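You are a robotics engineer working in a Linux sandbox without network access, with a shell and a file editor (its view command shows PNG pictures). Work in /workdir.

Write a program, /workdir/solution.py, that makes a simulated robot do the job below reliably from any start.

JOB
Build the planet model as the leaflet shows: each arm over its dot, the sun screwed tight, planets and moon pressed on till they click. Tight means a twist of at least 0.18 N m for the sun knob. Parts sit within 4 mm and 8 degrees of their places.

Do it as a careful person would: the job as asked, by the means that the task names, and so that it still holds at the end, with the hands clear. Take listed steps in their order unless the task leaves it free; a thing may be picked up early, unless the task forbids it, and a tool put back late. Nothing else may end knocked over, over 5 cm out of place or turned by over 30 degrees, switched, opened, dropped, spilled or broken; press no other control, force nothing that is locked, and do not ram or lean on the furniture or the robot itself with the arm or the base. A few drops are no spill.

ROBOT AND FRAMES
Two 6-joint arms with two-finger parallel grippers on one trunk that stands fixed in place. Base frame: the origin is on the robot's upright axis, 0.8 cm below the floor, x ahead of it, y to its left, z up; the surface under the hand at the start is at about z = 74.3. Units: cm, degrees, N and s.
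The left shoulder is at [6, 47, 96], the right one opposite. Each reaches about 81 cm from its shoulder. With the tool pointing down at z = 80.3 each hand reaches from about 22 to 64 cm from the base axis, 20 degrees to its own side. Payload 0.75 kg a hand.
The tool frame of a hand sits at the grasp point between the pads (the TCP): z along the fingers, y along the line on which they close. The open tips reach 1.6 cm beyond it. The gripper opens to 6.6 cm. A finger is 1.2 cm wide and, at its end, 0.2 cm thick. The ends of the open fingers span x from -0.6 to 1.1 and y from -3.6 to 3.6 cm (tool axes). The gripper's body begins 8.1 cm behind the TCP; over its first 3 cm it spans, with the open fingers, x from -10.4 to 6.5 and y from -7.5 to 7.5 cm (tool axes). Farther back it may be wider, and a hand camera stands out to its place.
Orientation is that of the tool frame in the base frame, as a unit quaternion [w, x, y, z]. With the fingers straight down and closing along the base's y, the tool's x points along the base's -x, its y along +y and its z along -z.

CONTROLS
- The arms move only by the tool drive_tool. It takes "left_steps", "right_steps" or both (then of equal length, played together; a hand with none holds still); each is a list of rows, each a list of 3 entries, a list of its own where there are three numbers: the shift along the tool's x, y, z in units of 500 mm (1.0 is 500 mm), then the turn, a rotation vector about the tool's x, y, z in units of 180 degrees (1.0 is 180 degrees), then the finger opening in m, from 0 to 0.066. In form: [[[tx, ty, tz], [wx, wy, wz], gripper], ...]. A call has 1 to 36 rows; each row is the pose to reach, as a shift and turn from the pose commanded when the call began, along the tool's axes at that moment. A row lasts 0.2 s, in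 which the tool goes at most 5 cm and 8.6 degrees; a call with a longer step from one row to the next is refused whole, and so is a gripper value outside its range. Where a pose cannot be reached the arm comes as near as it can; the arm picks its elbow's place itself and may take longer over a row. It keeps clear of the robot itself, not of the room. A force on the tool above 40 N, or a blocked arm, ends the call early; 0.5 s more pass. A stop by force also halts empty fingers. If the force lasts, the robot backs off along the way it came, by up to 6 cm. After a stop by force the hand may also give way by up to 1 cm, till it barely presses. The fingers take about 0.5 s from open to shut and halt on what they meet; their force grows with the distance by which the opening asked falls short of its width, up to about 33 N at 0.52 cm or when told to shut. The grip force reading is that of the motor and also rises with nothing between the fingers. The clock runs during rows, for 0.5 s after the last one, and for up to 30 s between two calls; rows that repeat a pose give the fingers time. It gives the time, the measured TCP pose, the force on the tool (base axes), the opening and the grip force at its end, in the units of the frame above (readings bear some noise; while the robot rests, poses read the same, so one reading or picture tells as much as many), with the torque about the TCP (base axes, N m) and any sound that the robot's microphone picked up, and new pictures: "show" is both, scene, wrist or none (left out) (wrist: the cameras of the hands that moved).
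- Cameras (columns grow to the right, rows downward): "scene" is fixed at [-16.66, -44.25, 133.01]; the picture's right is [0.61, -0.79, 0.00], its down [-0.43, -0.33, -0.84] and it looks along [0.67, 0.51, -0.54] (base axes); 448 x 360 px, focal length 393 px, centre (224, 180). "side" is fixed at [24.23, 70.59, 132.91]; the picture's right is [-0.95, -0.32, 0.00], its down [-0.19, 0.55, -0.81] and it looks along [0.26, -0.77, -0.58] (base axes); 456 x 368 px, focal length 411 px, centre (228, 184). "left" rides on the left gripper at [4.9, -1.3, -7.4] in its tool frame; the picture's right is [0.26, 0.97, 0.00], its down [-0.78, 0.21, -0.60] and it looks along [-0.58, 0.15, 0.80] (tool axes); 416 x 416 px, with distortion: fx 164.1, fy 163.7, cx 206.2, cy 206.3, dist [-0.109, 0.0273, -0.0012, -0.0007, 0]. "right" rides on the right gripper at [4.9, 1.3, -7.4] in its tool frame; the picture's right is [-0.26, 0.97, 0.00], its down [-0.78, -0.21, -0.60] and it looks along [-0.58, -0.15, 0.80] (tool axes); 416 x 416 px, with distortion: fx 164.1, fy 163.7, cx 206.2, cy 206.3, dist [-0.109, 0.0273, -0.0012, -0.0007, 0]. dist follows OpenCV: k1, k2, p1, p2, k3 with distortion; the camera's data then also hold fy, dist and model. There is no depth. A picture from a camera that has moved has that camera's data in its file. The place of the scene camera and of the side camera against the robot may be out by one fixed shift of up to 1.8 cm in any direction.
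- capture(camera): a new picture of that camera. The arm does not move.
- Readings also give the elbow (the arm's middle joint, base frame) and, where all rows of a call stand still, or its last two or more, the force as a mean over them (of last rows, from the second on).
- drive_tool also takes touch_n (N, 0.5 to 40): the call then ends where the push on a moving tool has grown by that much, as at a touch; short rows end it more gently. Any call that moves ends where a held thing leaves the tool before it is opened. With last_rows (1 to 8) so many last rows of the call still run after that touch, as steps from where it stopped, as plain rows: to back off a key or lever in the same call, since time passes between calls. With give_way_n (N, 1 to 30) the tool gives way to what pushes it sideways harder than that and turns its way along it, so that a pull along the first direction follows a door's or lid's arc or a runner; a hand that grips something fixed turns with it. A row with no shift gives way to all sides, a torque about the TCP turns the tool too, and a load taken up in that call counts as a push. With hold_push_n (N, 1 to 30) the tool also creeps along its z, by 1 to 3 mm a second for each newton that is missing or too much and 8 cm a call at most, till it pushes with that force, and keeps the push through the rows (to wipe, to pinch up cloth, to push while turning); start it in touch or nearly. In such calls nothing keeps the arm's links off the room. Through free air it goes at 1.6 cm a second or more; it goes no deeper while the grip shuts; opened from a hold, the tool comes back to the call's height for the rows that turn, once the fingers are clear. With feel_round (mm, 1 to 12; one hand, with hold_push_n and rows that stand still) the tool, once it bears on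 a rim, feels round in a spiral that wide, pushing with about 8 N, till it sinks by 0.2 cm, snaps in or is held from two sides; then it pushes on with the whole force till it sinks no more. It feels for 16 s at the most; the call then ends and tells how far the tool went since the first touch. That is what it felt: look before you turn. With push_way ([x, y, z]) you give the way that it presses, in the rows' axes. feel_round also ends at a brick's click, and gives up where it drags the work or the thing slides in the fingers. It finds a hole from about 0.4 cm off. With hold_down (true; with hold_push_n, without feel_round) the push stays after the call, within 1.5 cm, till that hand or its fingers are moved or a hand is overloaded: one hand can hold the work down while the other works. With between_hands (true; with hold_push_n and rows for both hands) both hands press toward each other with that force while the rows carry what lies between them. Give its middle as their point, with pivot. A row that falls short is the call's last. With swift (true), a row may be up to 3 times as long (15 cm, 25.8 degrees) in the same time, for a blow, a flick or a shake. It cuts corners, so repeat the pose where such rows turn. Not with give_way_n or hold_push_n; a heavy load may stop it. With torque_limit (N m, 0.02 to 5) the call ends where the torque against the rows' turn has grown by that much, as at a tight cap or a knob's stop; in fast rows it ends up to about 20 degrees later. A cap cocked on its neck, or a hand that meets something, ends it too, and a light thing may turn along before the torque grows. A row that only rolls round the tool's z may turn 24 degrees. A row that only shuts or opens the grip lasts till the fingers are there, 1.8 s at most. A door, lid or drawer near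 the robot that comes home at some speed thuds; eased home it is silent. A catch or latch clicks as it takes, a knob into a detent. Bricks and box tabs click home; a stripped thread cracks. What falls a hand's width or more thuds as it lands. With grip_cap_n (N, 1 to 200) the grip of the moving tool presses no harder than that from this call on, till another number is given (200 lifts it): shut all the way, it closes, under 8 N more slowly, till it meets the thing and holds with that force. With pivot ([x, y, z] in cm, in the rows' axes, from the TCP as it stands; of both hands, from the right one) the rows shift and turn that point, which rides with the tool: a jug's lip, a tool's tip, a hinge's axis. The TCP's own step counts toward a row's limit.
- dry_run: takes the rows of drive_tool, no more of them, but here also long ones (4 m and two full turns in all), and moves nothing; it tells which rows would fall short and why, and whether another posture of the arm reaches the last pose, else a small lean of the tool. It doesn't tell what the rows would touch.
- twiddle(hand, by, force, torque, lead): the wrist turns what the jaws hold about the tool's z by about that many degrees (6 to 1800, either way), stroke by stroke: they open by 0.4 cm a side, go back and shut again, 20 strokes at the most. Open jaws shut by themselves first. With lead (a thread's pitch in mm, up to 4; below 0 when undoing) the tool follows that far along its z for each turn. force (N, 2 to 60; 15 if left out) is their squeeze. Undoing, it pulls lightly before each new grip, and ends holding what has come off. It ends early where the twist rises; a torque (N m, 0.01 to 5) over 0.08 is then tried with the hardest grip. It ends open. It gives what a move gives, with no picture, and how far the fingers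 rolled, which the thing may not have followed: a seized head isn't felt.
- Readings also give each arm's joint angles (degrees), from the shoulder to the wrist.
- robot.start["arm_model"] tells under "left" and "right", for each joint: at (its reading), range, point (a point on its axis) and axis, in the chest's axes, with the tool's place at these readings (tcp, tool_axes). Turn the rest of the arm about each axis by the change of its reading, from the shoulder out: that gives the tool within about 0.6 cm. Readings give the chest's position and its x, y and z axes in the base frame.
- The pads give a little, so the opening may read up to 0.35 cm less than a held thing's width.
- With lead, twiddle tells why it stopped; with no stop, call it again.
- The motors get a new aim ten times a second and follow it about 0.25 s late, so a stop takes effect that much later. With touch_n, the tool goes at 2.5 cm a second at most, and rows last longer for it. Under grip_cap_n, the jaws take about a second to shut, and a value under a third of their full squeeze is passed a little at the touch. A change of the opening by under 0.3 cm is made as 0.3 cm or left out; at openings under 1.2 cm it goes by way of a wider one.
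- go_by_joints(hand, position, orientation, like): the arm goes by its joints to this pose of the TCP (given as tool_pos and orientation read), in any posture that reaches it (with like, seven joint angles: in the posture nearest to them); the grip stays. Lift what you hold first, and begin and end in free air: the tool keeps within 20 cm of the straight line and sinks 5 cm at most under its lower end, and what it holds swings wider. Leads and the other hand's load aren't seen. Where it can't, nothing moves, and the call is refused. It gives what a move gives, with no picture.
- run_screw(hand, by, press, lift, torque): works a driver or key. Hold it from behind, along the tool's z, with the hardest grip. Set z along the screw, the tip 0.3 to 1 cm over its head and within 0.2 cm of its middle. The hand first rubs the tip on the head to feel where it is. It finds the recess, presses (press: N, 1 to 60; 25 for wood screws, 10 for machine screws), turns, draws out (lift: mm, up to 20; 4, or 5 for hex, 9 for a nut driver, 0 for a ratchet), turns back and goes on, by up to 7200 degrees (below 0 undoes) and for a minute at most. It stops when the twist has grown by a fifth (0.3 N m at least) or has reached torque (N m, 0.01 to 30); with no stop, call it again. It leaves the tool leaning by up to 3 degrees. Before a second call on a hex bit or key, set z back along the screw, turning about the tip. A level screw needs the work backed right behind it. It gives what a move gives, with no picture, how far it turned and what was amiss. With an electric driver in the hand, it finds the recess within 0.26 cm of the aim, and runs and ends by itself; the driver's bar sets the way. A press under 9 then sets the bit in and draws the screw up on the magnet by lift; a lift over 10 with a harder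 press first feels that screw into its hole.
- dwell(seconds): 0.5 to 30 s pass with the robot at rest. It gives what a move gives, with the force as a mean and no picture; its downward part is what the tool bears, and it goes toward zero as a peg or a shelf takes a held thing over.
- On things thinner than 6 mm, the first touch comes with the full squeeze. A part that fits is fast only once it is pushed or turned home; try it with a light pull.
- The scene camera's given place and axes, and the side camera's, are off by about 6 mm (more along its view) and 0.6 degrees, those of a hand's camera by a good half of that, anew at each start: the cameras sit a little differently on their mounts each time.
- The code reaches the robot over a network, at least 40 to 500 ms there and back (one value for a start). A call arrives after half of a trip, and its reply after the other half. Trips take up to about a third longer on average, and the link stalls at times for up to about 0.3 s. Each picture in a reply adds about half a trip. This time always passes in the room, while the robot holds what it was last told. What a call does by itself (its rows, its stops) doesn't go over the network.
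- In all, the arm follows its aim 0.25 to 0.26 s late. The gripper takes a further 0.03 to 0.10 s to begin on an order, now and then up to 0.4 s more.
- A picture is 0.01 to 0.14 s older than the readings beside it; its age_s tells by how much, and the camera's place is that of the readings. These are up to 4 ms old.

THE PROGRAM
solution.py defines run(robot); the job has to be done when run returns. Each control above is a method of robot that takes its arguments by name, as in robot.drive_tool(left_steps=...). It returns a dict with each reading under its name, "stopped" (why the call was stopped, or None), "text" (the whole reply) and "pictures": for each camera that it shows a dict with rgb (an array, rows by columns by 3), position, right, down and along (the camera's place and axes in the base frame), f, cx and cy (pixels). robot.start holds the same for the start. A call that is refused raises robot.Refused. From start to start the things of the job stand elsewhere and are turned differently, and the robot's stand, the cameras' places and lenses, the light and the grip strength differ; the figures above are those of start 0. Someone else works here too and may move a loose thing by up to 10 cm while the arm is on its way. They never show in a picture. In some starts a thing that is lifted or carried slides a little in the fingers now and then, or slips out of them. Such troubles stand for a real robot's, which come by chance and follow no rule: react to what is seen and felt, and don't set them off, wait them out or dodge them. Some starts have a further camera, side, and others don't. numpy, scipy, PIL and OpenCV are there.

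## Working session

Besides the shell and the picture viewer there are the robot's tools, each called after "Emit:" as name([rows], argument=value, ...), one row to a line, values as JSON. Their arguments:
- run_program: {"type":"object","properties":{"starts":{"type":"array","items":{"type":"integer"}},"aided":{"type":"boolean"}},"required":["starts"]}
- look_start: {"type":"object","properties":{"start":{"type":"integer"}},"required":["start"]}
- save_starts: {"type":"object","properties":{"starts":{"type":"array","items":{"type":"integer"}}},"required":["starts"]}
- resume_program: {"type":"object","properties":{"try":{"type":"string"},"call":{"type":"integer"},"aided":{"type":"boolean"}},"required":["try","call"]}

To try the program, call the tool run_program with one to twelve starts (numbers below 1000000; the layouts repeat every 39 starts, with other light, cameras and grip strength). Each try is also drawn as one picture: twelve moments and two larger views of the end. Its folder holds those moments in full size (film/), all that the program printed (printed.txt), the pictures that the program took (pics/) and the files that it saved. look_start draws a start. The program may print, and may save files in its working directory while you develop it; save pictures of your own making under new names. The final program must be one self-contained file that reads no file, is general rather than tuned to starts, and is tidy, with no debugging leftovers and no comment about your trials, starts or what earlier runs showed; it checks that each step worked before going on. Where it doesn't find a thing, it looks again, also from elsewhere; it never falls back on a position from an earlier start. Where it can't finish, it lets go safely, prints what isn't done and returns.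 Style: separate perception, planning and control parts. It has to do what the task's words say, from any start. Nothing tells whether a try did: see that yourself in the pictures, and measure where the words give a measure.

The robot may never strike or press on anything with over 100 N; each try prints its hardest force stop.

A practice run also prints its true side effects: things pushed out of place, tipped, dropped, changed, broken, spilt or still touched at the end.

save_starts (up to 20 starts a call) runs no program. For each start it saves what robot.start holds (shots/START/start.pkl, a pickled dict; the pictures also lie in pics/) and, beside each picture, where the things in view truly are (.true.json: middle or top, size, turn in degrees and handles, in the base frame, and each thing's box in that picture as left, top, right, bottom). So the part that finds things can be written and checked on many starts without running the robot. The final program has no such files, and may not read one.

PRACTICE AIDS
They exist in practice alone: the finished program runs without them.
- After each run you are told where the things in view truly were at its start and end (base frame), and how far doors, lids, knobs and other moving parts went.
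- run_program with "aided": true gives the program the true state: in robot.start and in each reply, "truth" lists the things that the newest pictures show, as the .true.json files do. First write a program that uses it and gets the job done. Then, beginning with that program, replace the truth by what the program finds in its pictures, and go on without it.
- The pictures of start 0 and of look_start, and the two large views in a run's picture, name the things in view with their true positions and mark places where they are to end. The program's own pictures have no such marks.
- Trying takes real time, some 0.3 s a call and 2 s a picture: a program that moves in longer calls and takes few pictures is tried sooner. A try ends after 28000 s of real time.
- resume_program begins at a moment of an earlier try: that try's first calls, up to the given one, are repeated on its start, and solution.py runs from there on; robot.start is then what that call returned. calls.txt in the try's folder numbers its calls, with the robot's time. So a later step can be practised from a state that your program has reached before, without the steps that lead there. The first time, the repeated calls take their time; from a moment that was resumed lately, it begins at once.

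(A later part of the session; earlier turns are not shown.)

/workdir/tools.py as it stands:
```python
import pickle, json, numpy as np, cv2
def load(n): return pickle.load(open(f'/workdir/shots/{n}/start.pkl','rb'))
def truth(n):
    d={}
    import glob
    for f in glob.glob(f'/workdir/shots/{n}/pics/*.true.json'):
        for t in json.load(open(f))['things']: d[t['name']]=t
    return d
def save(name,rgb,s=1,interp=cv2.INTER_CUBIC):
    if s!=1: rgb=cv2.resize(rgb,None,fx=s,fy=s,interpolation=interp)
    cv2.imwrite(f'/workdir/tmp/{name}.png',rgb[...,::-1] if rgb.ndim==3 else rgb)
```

View /workdir/runs/003_start10/pics/000_side.png

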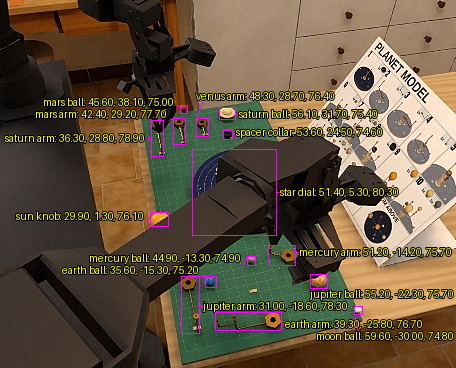

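```bash
cd /workdir; mkdir -p dev; cat > dev/base0.py <<'EOF'
import numpy as np, pickle, time, os
from scipy.spatial.transform import Rotation as Rot
LOG=[]
def quatR(q): return Rot.from_quat([q[1],q[2],q[3],q[0]]).as_matrix()
def toolR(heading,lean,roll=0):
    R0=np.diag([-1.,1,-1])
    return Rot.from_euler('z',heading,degrees=True).as_matrix()@Rot.from_euler('y',-lean,degrees=True).as_matrix()@R0@Rot.from_euler('z',roll,degrees=True).as_matrix()
class H:
    def __init__(s,robot,side):
        s.r=robot;s.side=side;s.last=robot.start;s.grip=robot.start[side+'_width']/100
    def pose(s): return np.array(s.last[s.side+'_tool_pos']),quatR(s.last[s.side+'_orientation'])
    def drive(s,rows,**k):
        s.last=s.r.drive_tool(**{s.side+'_steps':rows},**k); LOG.append(('drive',s.side,rows,k,s.last)); return s.last
    def rel(s,dp,w=(0,0,0),grip=None,step=3.,astep=6.,hold=0,**k):
        dp=np.array(dp,float);w=np.array(w,float)
        if grip is not None: s.grip=grip/100
        n=int(max(1,np.ceil(np.linalg.norm(dp)/step),np.ceil(np.linalg.norm(w)/astep)))
        n=min(n,36-hold)
        rows=[[list(dp*i/n/50),list(w*i/n/180),s.grip] for i in list(range(1,n+1))+[n]*hold]
        return s.drive(rows,**k)
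    def go(s,p,R,it=2,**k):
        for i in range(it):
            p0,R0=s.pose()
            s.rel(R0.T@(np.array(p)-p0),np.degrees(Rot.from_matrix(R0.T@R).as_rotvec()),**k)
            p0,R0=s.pose()
            print(s.side,'err',np.round(p0-p,2),np.round(np.degrees(Rot.from_matrix(R0@R.T).as_rotvec()),2),s.last['stopped'],s.last[s.side+'_joint angles'],s.last[s.side+'_wrist_force'],s.last[s.side+'_torque'],s.last['clock'])
    def cap(s,cam=None):
        r=s.r.capture(camera=cam or s.side); LOG.append(('cap',cam or s.side,None,None,r)); return r
def dump(): pickle.dump(LOG,open('log.pkl','wb'))
EOF
cat dev/base0.py - > solution.py <<'EOF'
def run(robot):
    print(os.getcwd(), os.cpu_count())
    print(robot.start['truth'])
    L=H(robot,'left');R=H(robot,'right')
    try:
        R.go([35,-35,100],toolR(0,0))
        L.go([40,20,95],toolR(0,0)); print(L.last['text']); print(L.last.keys()); r=L.cap(); print(r['text']); print(r.keys())
        L.go([58,10,97],toolR(-10,30)); L.cap()
        L.go([62,6,92],toolR(-15,40)); L.cap()
        L.go([62,-2,94],toolR(-20,50)); L.cap()
        L.go([46.3,-3,95],toolR(-50,35)); L.cap()
        L.go([46.3,-3,90],toolR(-50,35)); L.cap()
        L.go([46.3,-3,85],toolR(-50,35)); L.cap();L.cap('scene')
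        L.go([46.3,-3,95],toolR(-50,35))
        L.go([43.9,23,90],toolR(0,0)); L.cap()
        L.go([44.5,23,82],toolR(0,0)); L.cap()
        L.go([44.5,21,80],toolR(0,35)); L.cap()
        L.go([44.5,21,90],toolR(0,35))
        L.go([57.6,28.4,90],toolR(0,45))
        L.go([57.6,28.4,79],toolR(0,45)); L.cap()
        R.go([46,-19.3,85],toolR(30,30)); R.cap()
        R.go([45,-19,80],toolR(30,30)); R.cap()
        R.go([45,-19,90],toolR(30,30))
        R.go([35,-28,90],toolR(0,0))
        R.go([36,-29,84],toolR(0,0)); R.cap()
    finally: dump()
EOF
```

```text
(no output)
```

Emit:
run_program(starts=[0], aided=true)

```text
start 0: the program ran to its end; ended at 48 s after 55 calls; force stops 0; side effects: none; picture: runs/004_start0/film.png
truly, at the start (base frame, cm): star dial middle [46.3, -3.0, 81.4], turned -95.0 degrees; saturn arm middle [32.8, 21.8, 80.1], turned -95.0 degrees; jupiter arm middle [29.0, -25.8, 79.4], turned -95.0 degrees; mars arm middle [43.3, 30.2, 78.8], turned 160.0 degrees; earth arm middle [35.0, -26.2, 78.1], turned -95.0 degrees; venus arm middle [43.9, 21.3, 77.5], turned -110.0 degrees; mercury arm middle [42.3, -31.0, 76.8], turned 100.0 degrees; spacer collar middle [51.9, 14.7, 75.7], turned 177.0 degrees; saturn ball middle [57.6, 28.4, 76.6], turned -136.0 degrees; jupiter ball middle [56.9, -23.8, 76.9], turned -107.0 degrees; mars ball middle [32.4, 32.2, 76.2], turned -6.0 degrees; earth ball middle [46.0, -19.3, 76.3], turned -1.0 degrees; moon ball middle [42.3, -18.1, 75.9], turned 75.0 degrees; venus ball middle [29.2, 11.1, 76.3], turned -83.0 degrees; mercury ball middle [29.8, -0.4, 76.1], turned -175.0 degrees; sun knob middle [30.5, -13.9, 77.3], turned -95.0 degrees
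truly, at the end (base frame, cm): star dial middle [46.3, -3.0, 81.4], turned -95.0 degrees; saturn arm middle [32.8, 21.8, 80.1], turned -95.0 degrees; jupiter arm middle [29.0, -25.8, 79.4], turned -95.0 degrees; mars arm middle [43.3, 30.2, 78.8], turned 160.0 degrees; earth arm middle [35.0, -26.2, 78.1], turned -95.0 degrees; venus arm middle [38.0, 22.4, 77.5], turned -117.0 degrees; mercury arm middle [42.3, -31.0, 76.8], turned 100.0 degrees; spacer collar middle [51.9, 14.7, 75.7], turned 177.0 degrees; saturn ball middle [57.6, 28.4, 76.6], turned -136.0 degrees; jupiter ball middle [56.9, -23.8, 76.9], turned -107.0 degrees; mars ball middle [32.4, 32.2, 76.2], turned -6.0 degrees; earth ball middle [46.0, -19.3, 76.3], turned -1.0 degrees; moon ball middle [42.3, -18.1, 75.9], turned 75.0 degrees; venus ball middle [29.2, 11.1, 76.3], turned -83.0 degrees; mercury ball middle [29.8, -0.4, 76.1], turned -175.0 degrees; sun knob middle [30.5, -13.9, 77.3], turned -95.0 degrees
.3
left err [-0.22  0.22 -0.19] [0.55 0.92 0.17] None [43.8, 27.2, 0.0, 114.7, -63.2, 26.3, 99.1] [4.1, -2.7, -0.3] [-0.07, 0.07, -0.02] 28.1
left err [0.08 0.04 0.02] [ 0.03 -0.28 -0.11] None [43.8, 27.2, 0.0, 114.8, -66.5, 25.8, 102.1] [2.8, -2.2, 0.2] [0.07, 0.04, 0.05] 28.9
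left err [-0.43  0.53 -1.47] [ 0.87  0.67 -0.09] None [43.9, 14.9, 0.0, 113.0, -44.4, 34.8, 76.8] [-1.0, 1.0, -5.2] [-0.06, -0.06, -0.03] 30.4
left err [-0.05  0.03  0.01] [0.18 0.09 0.18] None [43.9, 14.0, 0.0, 111.2, -42.5, 36.2, 74.9] [0.2, 0.7, -6.3] [-0.05, -0.06, -0.02] 31.2
left err [-0.37 -0.36  1.24] [-1.04 -0.03 -0.18] None [26.7, 21.2, 0.0, 102.0, -52.0, 22.8, 69.8] [-8.8, 3.6, 2.2] [0.03, 0.08, 0.1] 32.9
left err [-0.03 -0.24  0.17] [ 0.13 -0.18 -0.32] None [26.7, 22.9, 0.0, 101.7, -55.2, 22.7, 72.1] [-7.6, 3.9, 3.4] [0.08, 0.07, 0.1] 33.7
left err [ 0.79 -0.24  0.56] [-0.72 -0.9  -0.05] None [26.1, 37.3, 0.0, 102.2, -97.3, 18.1, 116.9] [1.3, -0.7, 3.5] [0.1, -0.05, 0.09] 35.1
left err [0.24 0.14 0.  ] [-0.24 -0.13  0.27] None [26.1, 37.3, 0.0, 103.2, -97.4, 18.4, 117.3] [1.7, -0.3, 1.9] [-0.08, 0.05, -0.15] 35.8
right err [-0.59 -0.48  0.07] [-0.29  0.73 -1.01] None [36.0, 19.6, 0.0, 111.6, -9.6, 20.1, 15.1] [-6.9, -5.4, 1.9] [0.03, 0.12, -0.18] 38.3
right err [0.   0.07 0.01] [-0.05 -0.16  0.34] None [36.0, 20.5, 0.0, 110.6, -9.4, 19.2, 13.7] [-7.4, -6.0, 2.4] [-0.09, 0.11, -0.07] 39.1
right err [0.77 0.4  0.67] [ 0.45 -1.15  0.42] None [37.0, 26.4, 0.0, 112.0, -18.9, 11.3, 24.0] [3.0, -0.1, 3.8] [-0.13, 0.03, 0.03] 40.1
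right err [0.26 0.03 0.  ] [ 0.07 -0.24  0.01] None [37.0, 26.8, 0.0, 112.8, -19.1, 11.1, 24.8] [2.3, 0.8, 3.6] [-0.14, 0.08, 0.06] 40.9
right err [-0.88 -0.52 -1.48] [-1.31  1.49 -0.23] None [37.4, 14.4, 0.0, 111.0, -8.4, 27.2, 14.1] [-0.9, -0.4, -5.7] [0.08, -0.07, -0.08] 42.4
right err [-0.15  0.27 -0.05] [0.15 0.5  0.33] None [37.3, 14.1, 0.0, 108.9, -6.6, 27.8, 12.1] [-0.9, 0.4, -5.5] [0.04, -0.07, -0.08] 43.1
right err [0.84 0.47 0.51] [ 0.69 -1.15  0.8 ] None [33.1, 6.0, 0.0, 113.4, 0.1, 59.4, 32.2] [6.8, 4.5, -0.7] [0.02, -0.09, 0.17] 45.5
right err [0.12 0.01 0.05] [ 0.    0.11 -0.46] None [33.1, 5.8, 0.0, 114.7, 0.1, 59.7, 33.4] [8.5, 5.3, -1.3] [-0.04, 0.05, 0.16] 46.3
right err [-0.3   0.28  0.68] [ 0.46 -0.57 -0.46] None [31.6, 11.6, 0.0, 119.1, 0.1, 48.7, 32.0] [0.8, 0.6, 3.3] [-0.07, 0.07, -0.08] 47.5
right err [-0.19 -0.16 -0.19] [0.   0.23 0.11] None [30.9, 13.0, 0.0, 119.1, 0.1, 48.1, 30.6] [-2.8, -0.2, 1.6] [-0.07, 0.08, -0.14] 48.2
```

```bash
cd /workdir; ls -la runs/004_start0 runs/004_start0/*/; cut -c1-600 runs/004_start0/printed.txt | head -70; head -20 runs/004_start0/calls.txt
```

```text
runs/004_start0:
total 9104
drwxr-xr-x 4 agent agent    4096 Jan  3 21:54 .
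drwxr-xr-x 4 agent agent    4096 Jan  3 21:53 ..
-rw-r--r-- 1 agent agent    1090 Jan  1  1970 calls.txt
drwxr-xr-x 2 agent agent    4096 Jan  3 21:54 film
-rw-r--r-- 1 agent agent 1305812 Jan  1  1970 film.png
-rw-r--r-- 1 agent agent 7977367 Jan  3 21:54 log.pkl
drwxr-xr-x 2 agent agent    4096 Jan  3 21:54 pics
-rw-r--r-- 1 agent agent    8916 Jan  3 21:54 printed.txt
-rw-r--r-- 1 agent agent    2937 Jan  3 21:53 solution.py

runs/004_start0/film/:
total 2876
drwxr-xr-x 2 agent agent   4096 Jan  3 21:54 .
drwxr-xr-x 4 agent agent   4096 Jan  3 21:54 ..
-rw-r--r-- 1 agent agent 273152 Jan  1  1970 00_0s.png
-rw-r--r-- 1 agent agent 231868 Jan  1  1970 01_7s.png
-rw-r--r-- 1 agent agent 235024 Jan  1  1970 02_12s.png
-rw-r--r-- 1 agent agent 233535 Jan  1  1970 03_18s.png
-rw-r--r-- 1 agent agent 274905 Jan  1  1970 04_19s.png
-rw-r--r-- 1 agent agent 234234 Jan  1  1970 05_24s.png
-rw-r--r-- 1 agent agent 234234 Jan  1  1970 06_24s.png
-rw-r--r-- 1 agent agent 236854 Jan  1  1970 07_30s.png
-rw-r--r-- 1 agent agent 236801 Jan  1  1970 08_36s.png
-rw-r--r-- 1 agent agent 215285 Jan  1  1970 09_41s.png
-rw-r--r-- 1 agent agent 232443 Jan  1  1970 10_46s.png
-rw-r--r-- 1 agent agent 271103 Jan  1  1970 11_48s.png

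runs/004_start0/pics/:
total 5144
drwxr-xr-x 2 agent agent   4096 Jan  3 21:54 .
drwxr-xr-x 4 agent agent   4096 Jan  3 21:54 ..
-rw-r--r-- 1 agent agent    271 Jan  1  1970 000_left.json
-rw-r--r-- 1 agent agent 279384 Jan  1  1970 000_left.png
-rw-r--r-- 1 agent agent    277 Jan  1  1970 000_right.json
-rw-r--r-- 1 agent agent 252610 Jan  1  1970 000_right.png
-rw-r--r-- 1 agent agent    198 Jan  1  1970 000_scene.json
-rw-r--r-- 1 agent agent 275786 Jan  1  1970 000_scene.png
-rw-r--r-- 1 agent agent    195 Jan  1  1970 000_side.json
-rw-r--r-- 1 agent agent 293793 Jan  1  1970 000_side.png
-rw-r--r-- 1 agent agent    273 Jan  1  1970 005_left.json
-rw-r--r-- 1 agent agent 278511 Jan  1  1970 005_left.png
-rw-r--r-- 1 agent agent    275 Jan  1  1970 009_left.json
-rw-r--r-- 1 agent agent 273847 Jan  1  1970 009_left.png
-rw-r--r-- 1 agent agent    273 Jan  1  1970 012_left.json
-rw-r--r-- 1 agent agent 266972 Jan  1  1970 012_left.png
-rw-r--r-- 1 agent agent    273 Jan  1  1970 015_left.json
-rw-r--r-- 1 agent agent 275631 Jan  1  1970 015_left.png
-rw-r--r-- 1 agent agent    274 Jan  1  1970 019_left.json
-rw-r--r-- 1 agent agent 284120 Jan  1  1970 019_left.png
-rw-r--r-- 1 agent agent    272 Jan  1  1970 022_left.json
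-rw-r--r-- 1 agent agent 286276 Jan  1  1970 022_left.png
-rw-r--r-- 1 agent agent    273 Jan  1  1970 026_left.json
-rw-r--r-- 1 agent agent 285520 Jan  1  1970 026_left.png
-rw-r--r-- 1 agent agent    198 Jan  1  1970 027_scene.json
-rw-r--r-- 1 agent agent 277290 Jan  1  1970 027_scene.png
-rw-r--r-- 1 agent agent    275 Jan  1  1970 033_left.json
-rw-r--r-- 1 agent agent 274618 Jan  1  1970 033_left.png
-rw-r--r-- 1 agent agent    271 Jan  1  1970 036_left.json
-rw-r--r-- 1 agent agent 265739 Jan  1  1970 036_left.png
-rw-r--r-- 1 agent agent    274 Jan  1  1970 039_left.json
-rw-r--r-- 1 agent agent 259277 Jan  1  1970 039_left.png
-rw-r--r-- 1 agent agent    275 Jan  1  1970 048_left.json
-rw-r--r-- 1 agent agent 254107 Jan  1  1970 048_left.png
-rw-r--r-- 1 agent agent    274 Jan  1  1970 051_right.json
-rw-r--r-- 1 agent agent 263242 Jan  1  1970 051_right.png
-rw-r--r-- 1 agent agent    274 Jan  1  1970 055_right.json
-rw-r--r-- 1 agent agent 248768 Jan  1  1970 055_right.png
-rw-r--r-- 1 agent agent    276 Jan  1  1970 063_right.json
-rw-r--r-- 1 agent agent 249358 Jan  1  1970 063_right.png
/workdir/runs/004_start0 2
[{'name': 'star dial', 'centre': [46.3, -3.0, 81.4], 'size': [25.6, 25.6, 12.7], 'yaw': -95.0, 'tilt': 0, 'foot_top_z': [75.1, 87.8]}, {'name': 'saturn arm', 'centre': [32.8, 21.8, 80.1], 'size': [13.4, 3.0, 10.0], 'yaw': -95.0, 'tilt': 1, 'foot_top_z': [75.0, 85.1]}, {'name': 'jupiter arm', 'centre': [29.0, -25.8, 79.4], 'size': [11.8, 3.0, 8.7], 'yaw': -95.0, 'tilt': 1, 'foot_top_z': [75.0, 83.8]}, {'name': 'mars arm', 'centre': [43.3, 30.2, 78.8], 'size': [10.2, 3.0, 7.4], 'yaw': 160.0, 'tilt': 0, 'foot_top_z': [75.1, 82.5]}, {'name': 'earth arm', 'centre': [35.0, -26.2, 78.1], 'size': [11.
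right err [ 0.28  0.   -0.11] [ 0.11 -0.11  0.46] None [22.3, -6.8, 0.0, 109.6, 0.0, 77.1, 21.8] [9.0, 2.2, 1.9] [-0.09, 0.08, 0.14] 1.6
right err [-0.03 -0.08 -0.05] [-0.11 -0.23 -0.34] None [22.5, -7.4, 0.0, 110.1, -0.2, 77.2, 22.7] [8.3, 1.6, 1.3] [0.11, -0.07, 0.12] 2.3
left err [ 0.09  0.07 -0.32] [0.11 0.57 0.34] None [38.2, 17.7, 0.0, 88.0, 0.4, 74.9, 38.4] [9.2, -7.1, 0.5] [0.09, 0.04, 0.07] 4.1
left err [-0.01  0.13  0.05] [-0.34  0.    0.  ] None [38.2, 16.7, 0.0, 88.7, 0.4, 74.3, 38.1] [10.2, -7.5, 1.6] [0.15, 0.04, 0.07] 4.9
clock: 4.9
left_tool_pos: [39.99, 20.13, 95.05]
left_orientation: [0.0, 0.0, 1.0, -0.003]
left_wrist_force: [10.2, -7.5, 1.6]
left_torque: [0.15, 0.04, 0.07]
left_width: 6.6
left_grasp_force: 0.0
left_joint angles: [38.2, 16.7, 0.0, 88.7, 0.4, 74.3, 38.1]
left_elbow: [17.31, 38.1, 123.01]
right_tool_pos: [34.95, -35.08, 99.95]
right_orientation: [0.002, 0.002, 1.0, -0.001]
right_wrist_force: [9.2, 2.9, 0.9]
right_torque: [0.07, -0.05, 0.15]
right_width: 6.6
right_grasp_force: 0.1
right_joint angles: [22.5, -7.5, 0.0, 110.2, -0.2, 77.2, 22.7]
right_elbow: [7.9, -46.2, 126.51]
left joints allow a turn about the tool's z of: [210.0, -130.0]
chest position: [-0.02, 0.0, 96.01]
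chest axes: [[1.0, 0.0, 0.0], [0.0, 1.0, 0.0], [0.0, 0.0, 1.0]]
dict_keys(['stopped', 'text', 'clock', 'left_tool_pos', 'left_orientation', 'left_wrist_force', 'left_torque', 'left_width', 'left_grasp_force', 'left_joint angles', 'left_elbow', 'right_tool_pos', 'right_orientation', 'right_wrist_force', 'right_torque', 'right_width', 'right_grasp_force', 'right_joint angles', 'right_elbow', "left joints allow a turn about the tool's z of", 'chest position', 'chest axes', 'truth', 'pictures'])
taken
dict_keys(['stopped', 'text', 'taken', 'truth', 'pictures'])
left err [-0.3  -0.23  0.36] [0.03 0.34 0.26] None [40.3, 43.5, 0.0, 44.5, -15.8, 66.6, 33.5] [-15.3, 12.8, -3.7] [-0.05, 0.16, 0.13] 6.9
left err [ 0.04 -0.53  0.32] [-0.65 -0.81 -0.25] None [40.3, 43.7, 0.0, 44.6, -16.0, 65.0, 33.4] [4.3, -5.0, 4.7] [-0.01, 0.18, 0.06] 7.7
left err [-0.04  0.83 -0.56] [0.79 0.91 0.08] None [40.3, 52.7, 0.0, 42.1, -20.7, 51.2, 33.3] [-15.4, 13.5, -0.4] [-0.04, 0.19, 0.13] 9.0
left err [0.29 0.   0.16] [ 0.   -0.38 -0.27] None [40.7, 53.9, 0.0, 39.0, -20.9, 51.5, 33.1] [-16.7, 15.4, -1.5] [-0.09, -0.07, -0.05] 9.8
left err [-0.51  1.45 -0.44] [0.48 2.19 0.74] None [45.7, 66.2, 0.0, 15.4, -23.3, 56.1, 32.3] [-6.2, 7.4, 0.2] [-0.07, -0.15, 0.02] 11.0
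left err [-0.35  1.42 -0.35] [0.6  1.65 0.83] None [45.7, 67.2, 0.0, 13.5, -23.5, 56.5, 31.8] [-4.6, 4.4, 2.0] [-0.07, -0.1, 0.06] 11.9
left err [ 0.19  0.02 -1.34] [0.66 0.02 0.06] None [51.3, 39.0, 0.0, 61.5, -1.6, 45.1, 2.0] [10.9, -14.8, -0.5] [-0.08, -0.15, 0.11] 13.9
left err [-0.12  0.1  -0.25] [ 0.13  0.11 -0.23] None [51.3, 37.7, 0.0, 61.7, -0.8, 45.9, 1.5] [6.7, -9.7, -2.7] [-0.09, -0.09, 0.06] 14.7
left err [ 0.   -0.18  2.16] [-1.49 -0.89 -0.35] None [51.3, 38.7, 0.0, 65.9, -0.7, 38.8, 1.4] [0.3, -1.2, 3.3] [0.17, 0.07, 0.01] 15.8
left err [ 0.15  0.02 -0.2 ] [ 0.26 -0.31  0.01] None [51.3, 40.8, 0.0, 66.0, -1.7, 38.3, 2.3] [0.5, 0.1, 3.1] [0.15, 0.12, -0.04] 16.6
left err [-0.08  0.07  0.19] [-0.08  0.24  0.18] None [51.3, 44.1, 0.0, 69.1, -1.3, 32.0, 2.4] [1.3, -2.6, 4.0] [0.14, 0.12, 0.05] 17.6
left err [-0.07  0.12 -0.37] [0.31 0.47 0.15] None [51.3, 44.6, 0.0, 69.2, -1.3, 31.9, 2.4] [-5.9, 5.2, 2.2] [0.01, 0.01, 0.05] 18.4
left err [-0.16  0.32 -2.15] [1.53 0.85 0.24] None [51.4, 39.1, 0.0, 62.3, -1.7, 45.4, 2.3] [-1.3, 0.6, -5.3] [-0.06, -0.04, 0.06] 19.9
left err [ 0.12 -0.14  0.06] [ 0.24 -0.02  0.09] None [51.5, 38.4, 0.0, 60.0, -1.5, 46.8, 2.2] [-0.1, 1.5, -5.2] [-0.09, -0.09, 0.06] 20.7
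left err [ 0.15 -0.73  0.52] [-1.95 -0.8  -0.8 ] None [32.4, 22.3, 0.0, 89.2, 1.4, 66.8, 31.0] [10.9, -6.3, -0.6] [-0.02, -0.14, -0.13] 23.5
left err [-0.09 -0.15  0.44] [-0.46 -0.11 -0.34] None [32.4, 22.2, 0.0, 89.5, 0.4, 67.9, 31.9] [4.2, -2.4, 1.0] [-0.11, -0.05, -0.08] 24.2
left err [ 0.32 -0.02  0.42] [-0.23 -0.34  0.46] None [31.8, 30.5, 0.0, 92.6, 0.0, 56.4, 32.2] [1.7, -1.9, 3.0] [0.03, 0.14, 0.05] 25.5
left err [ 0.09  0.15 -0.06] [-0.23 -0.34  0.46] None [31.8, 30.6, 0.0, 93.6, -0.1, 55.4, 32.2] [2.9, -1.7, 2.6] [0.0, 0.16, -0.03] 26.3
left err [-0.22  0.22 -0.19] [0.55 0.92 0.17] None [43.8, 27.2, 0.0, 114.7, -63.2, 26.3, 99.1] [4.1, -2.7, -0.3] [-0.07, 0.07, -0.02] 28.1
left err [0.08 0.04 0.02] [ 0.03 -0.28 -0.11] None [43.8, 27.2, 0.0, 114.8, -66.5, 25.8, 102.1] [2.8, -2.2, 0.2] [0.07, 0.04, 0.05] 28.9
left err [-0.43  0.53 -1.47] [ 0.87  0.67 -0.09] None [43.9, 14.9, 0.0, 113.0, -44.4, 34.8, 76.8] [-1.0, 1.0, -5.2] [-0.06, -0.06, -0.03] 30.4
left err [-0.05  0.03  0.01] [0.18 0.09 0.18] None [43.9, 14.0, 0.0, 111.2, -42.5, 36.2, 74.9] [0.2, 0.7, -6.3] [-0.05, -0.06, -0.02] 31.2
left err [-0.37 -0.36  1.24] [-1.04 -0.03 -0.18] None [26.7, 21.2, 0.0, 102.0, -52.0, 22.8, 69.8] [-8.8, 3.6, 2.2] [0.03, 0.08, 0.1] 32.9
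left err [-0.03 -0.24  0.17] [ 0.13 -0.18 -0.32] None [26.7, 22.9, 0.0, 101.7, -55.2, 22.7, 72.1] [-7.6, 3.9, 3.4] [0.08, 0.07, 0.1] 33.7
left err [ 0.79 -0.24  0.56] [-0.72 -0.9  -0.05] None [26.1, 37.3, 0.0, 102.2, -97.3, 18.1, 116.9] [1.3, -0.7, 3.5] [0.1, -0.05, 0.09] 35.1
left err [0.24 0.14 0.  ] [-0.24 -0.13  0.27] None [26.1, 37.3, 0.0, 103.2, -97.4, 18.4, 117.3] [1.7, -0.3, 1.9] [-0.08, 0.05, -0.15] 35.8
right err [-0.59 -0.48  0.07] [-0.29  0.73 -1.01] None [36.0, 19.6, 0.0, 111.6, -9.6, 20.1, 15.1] [-6.9, -5.4, 1.9] [0.03, 0.12, -0.18] 38.3
right err [0.   0.07 0.01] [-0.05 -0.16  0.34] None [36.0, 20.5, 0.0, 110.6, -9.4, 19.2, 13.7] [-7.4, -6.0, 2.4] [-0.09, 0.11, -0.07] 39.1
right err [0.77 0.4  0.67] [ 0.45 -1.15  0.42] None [37.0, 26.4, 0.0, 112.0, -18.9, 11.3, 24.0] [3.0, -0.1, 3.8] [-0.13, 0.03, 0.03] 40.1
right err [0.26 0.03 0.  ] [ 0.07 -0.24  0.01] None [37.0, 26.8, 0.0, 112.8, -19.1, 11.1, 24.8] [2.3, 0.8, 3.6] [-0.14, 0.08, 0.06] 40.9
right err [-0.88 -0.52 -1.48] [-1.31  1.49 -0.23] None [37.4, 14.4, 0.0, 111.0, -8.4, 27.2, 14.1] [-0.9, -0.4, -5.7] [0.08, -0.07, -0.08] 42.4
right err [-0.15  0.27 -0.05] [0.15 0.5  0.33] None [37.3, 14.1, 0.0, 108.9, -6.6, 27.8, 12.1] [-0.9, 0.4, -5.5] [0.04, -0.07, -0.08] 43.1
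right err [0.84 0.47 0.51] [ 0.69 -1.15  0.8 ] None [33.1, 6.0, 0.0, 113.4, 0.1, 59.4, 32.2] [6.8, 4.5, -0.7] [0.02, -0.09, 0.17] 45.5
right err [0.12 0.01 0.05] [ 0.    0.11 -0.46] None [33.1, 5.8, 0.0, 114.7, 0.1, 59.7, 33.4] [8.5, 5.3, -1.3] [-0.04, 0.05, 0.16] 46.3
right err [-0.3   0.28  0.68] [ 0.46 -0.57 -0.46] None [31.6, 11.6, 0.0, 119.1, 0.1, 48.7, 32.0] [0.8, 0.6, 3.3] [-0.07, 0.07, -0.08] 47.5
right err [-0.19 -0.16 -0.19] [0.   0.23 0.11] None [30.9, 13.0, 0.0, 119.1, 0.1, 48.1, 30.6] [-2.8, -0.2, 1.6] [-0.07, 0.08, -0.14] 48.2
1 1.6 s drive_tool
2 2.3 s drive_tool
3 4.1 s drive_tool
4 4.9 s drive_tool
5 5.0 s capture
6 6.9 s drive_tool
7 7.7 s drive_tool
8 7.8 s capture
9 9.0 s drive_tool
10 9.8 s drive_tool
11 9.8 s capture
12 11.0 s drive_tool
13 11.9 s drive_tool
14 12.0 s capture
15 13.9 s drive_tool
16 14.7 s drive_tool
17 14.8 s capture
18 15.8 s drive_tool
19 16.6 s drive_tool
20 16.6 s capture
```

View /workdir/runs/004_start0/film.png

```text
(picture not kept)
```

```bash
cd /workdir; cat >> tools.py <<'EOF'
def rd(p): return cv2.imread(p)[...,::-1].copy()
def sheet(name,paths,cols=2,s=2,rot=False,crop=None):
    ims=[]
    for p in paths:
        im=rd(p) if isinstance(p,str) else p
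        if crop: im=im[crop[1]:crop[3],crop[0]:crop[2]]
        if rot: im=im[::-1,::-1]
        im=cv2.resize(im,None,fx=s,fy=s,interpolation=cv2.INTER_CUBIC if s>=1 else cv2.INTER_AREA)
        if isinstance(p,str): cv2.putText(im,p.split('/')[-1][:-4],(5,16),0,0.5,(255,0,255),1)
        ims.append(im)
    h=max(i.shape[0] for i in ims);w=max(i.shape[1] for i in ims)
    ims=[np.pad(i,((0,h-i.shape[0]),(0,w-i.shape[1]),(0,0))) for i in ims]
    while len(ims)%cols: ims.append(np.zeros_like(ims[0]))
    save(name,np.vstack([np.hstack(ims[i:i+cols]) for i in range(0,len(ims),cols)]))
EOF
python3 -c "
from tools import *
d='runs/004_start0/pics/'
sheet('a',[d+x+'_left.png' for x in ['009','012','015','005']],rot=True)
sheet('b',[d+x+'_left.png' for x in ['019','022','026','036']],rot=True)
sheet('c',[d+x+'.png' for x in ['048_left','051_right','055_right','063_right']],rot=True)
"
```

```text
(no output)
```

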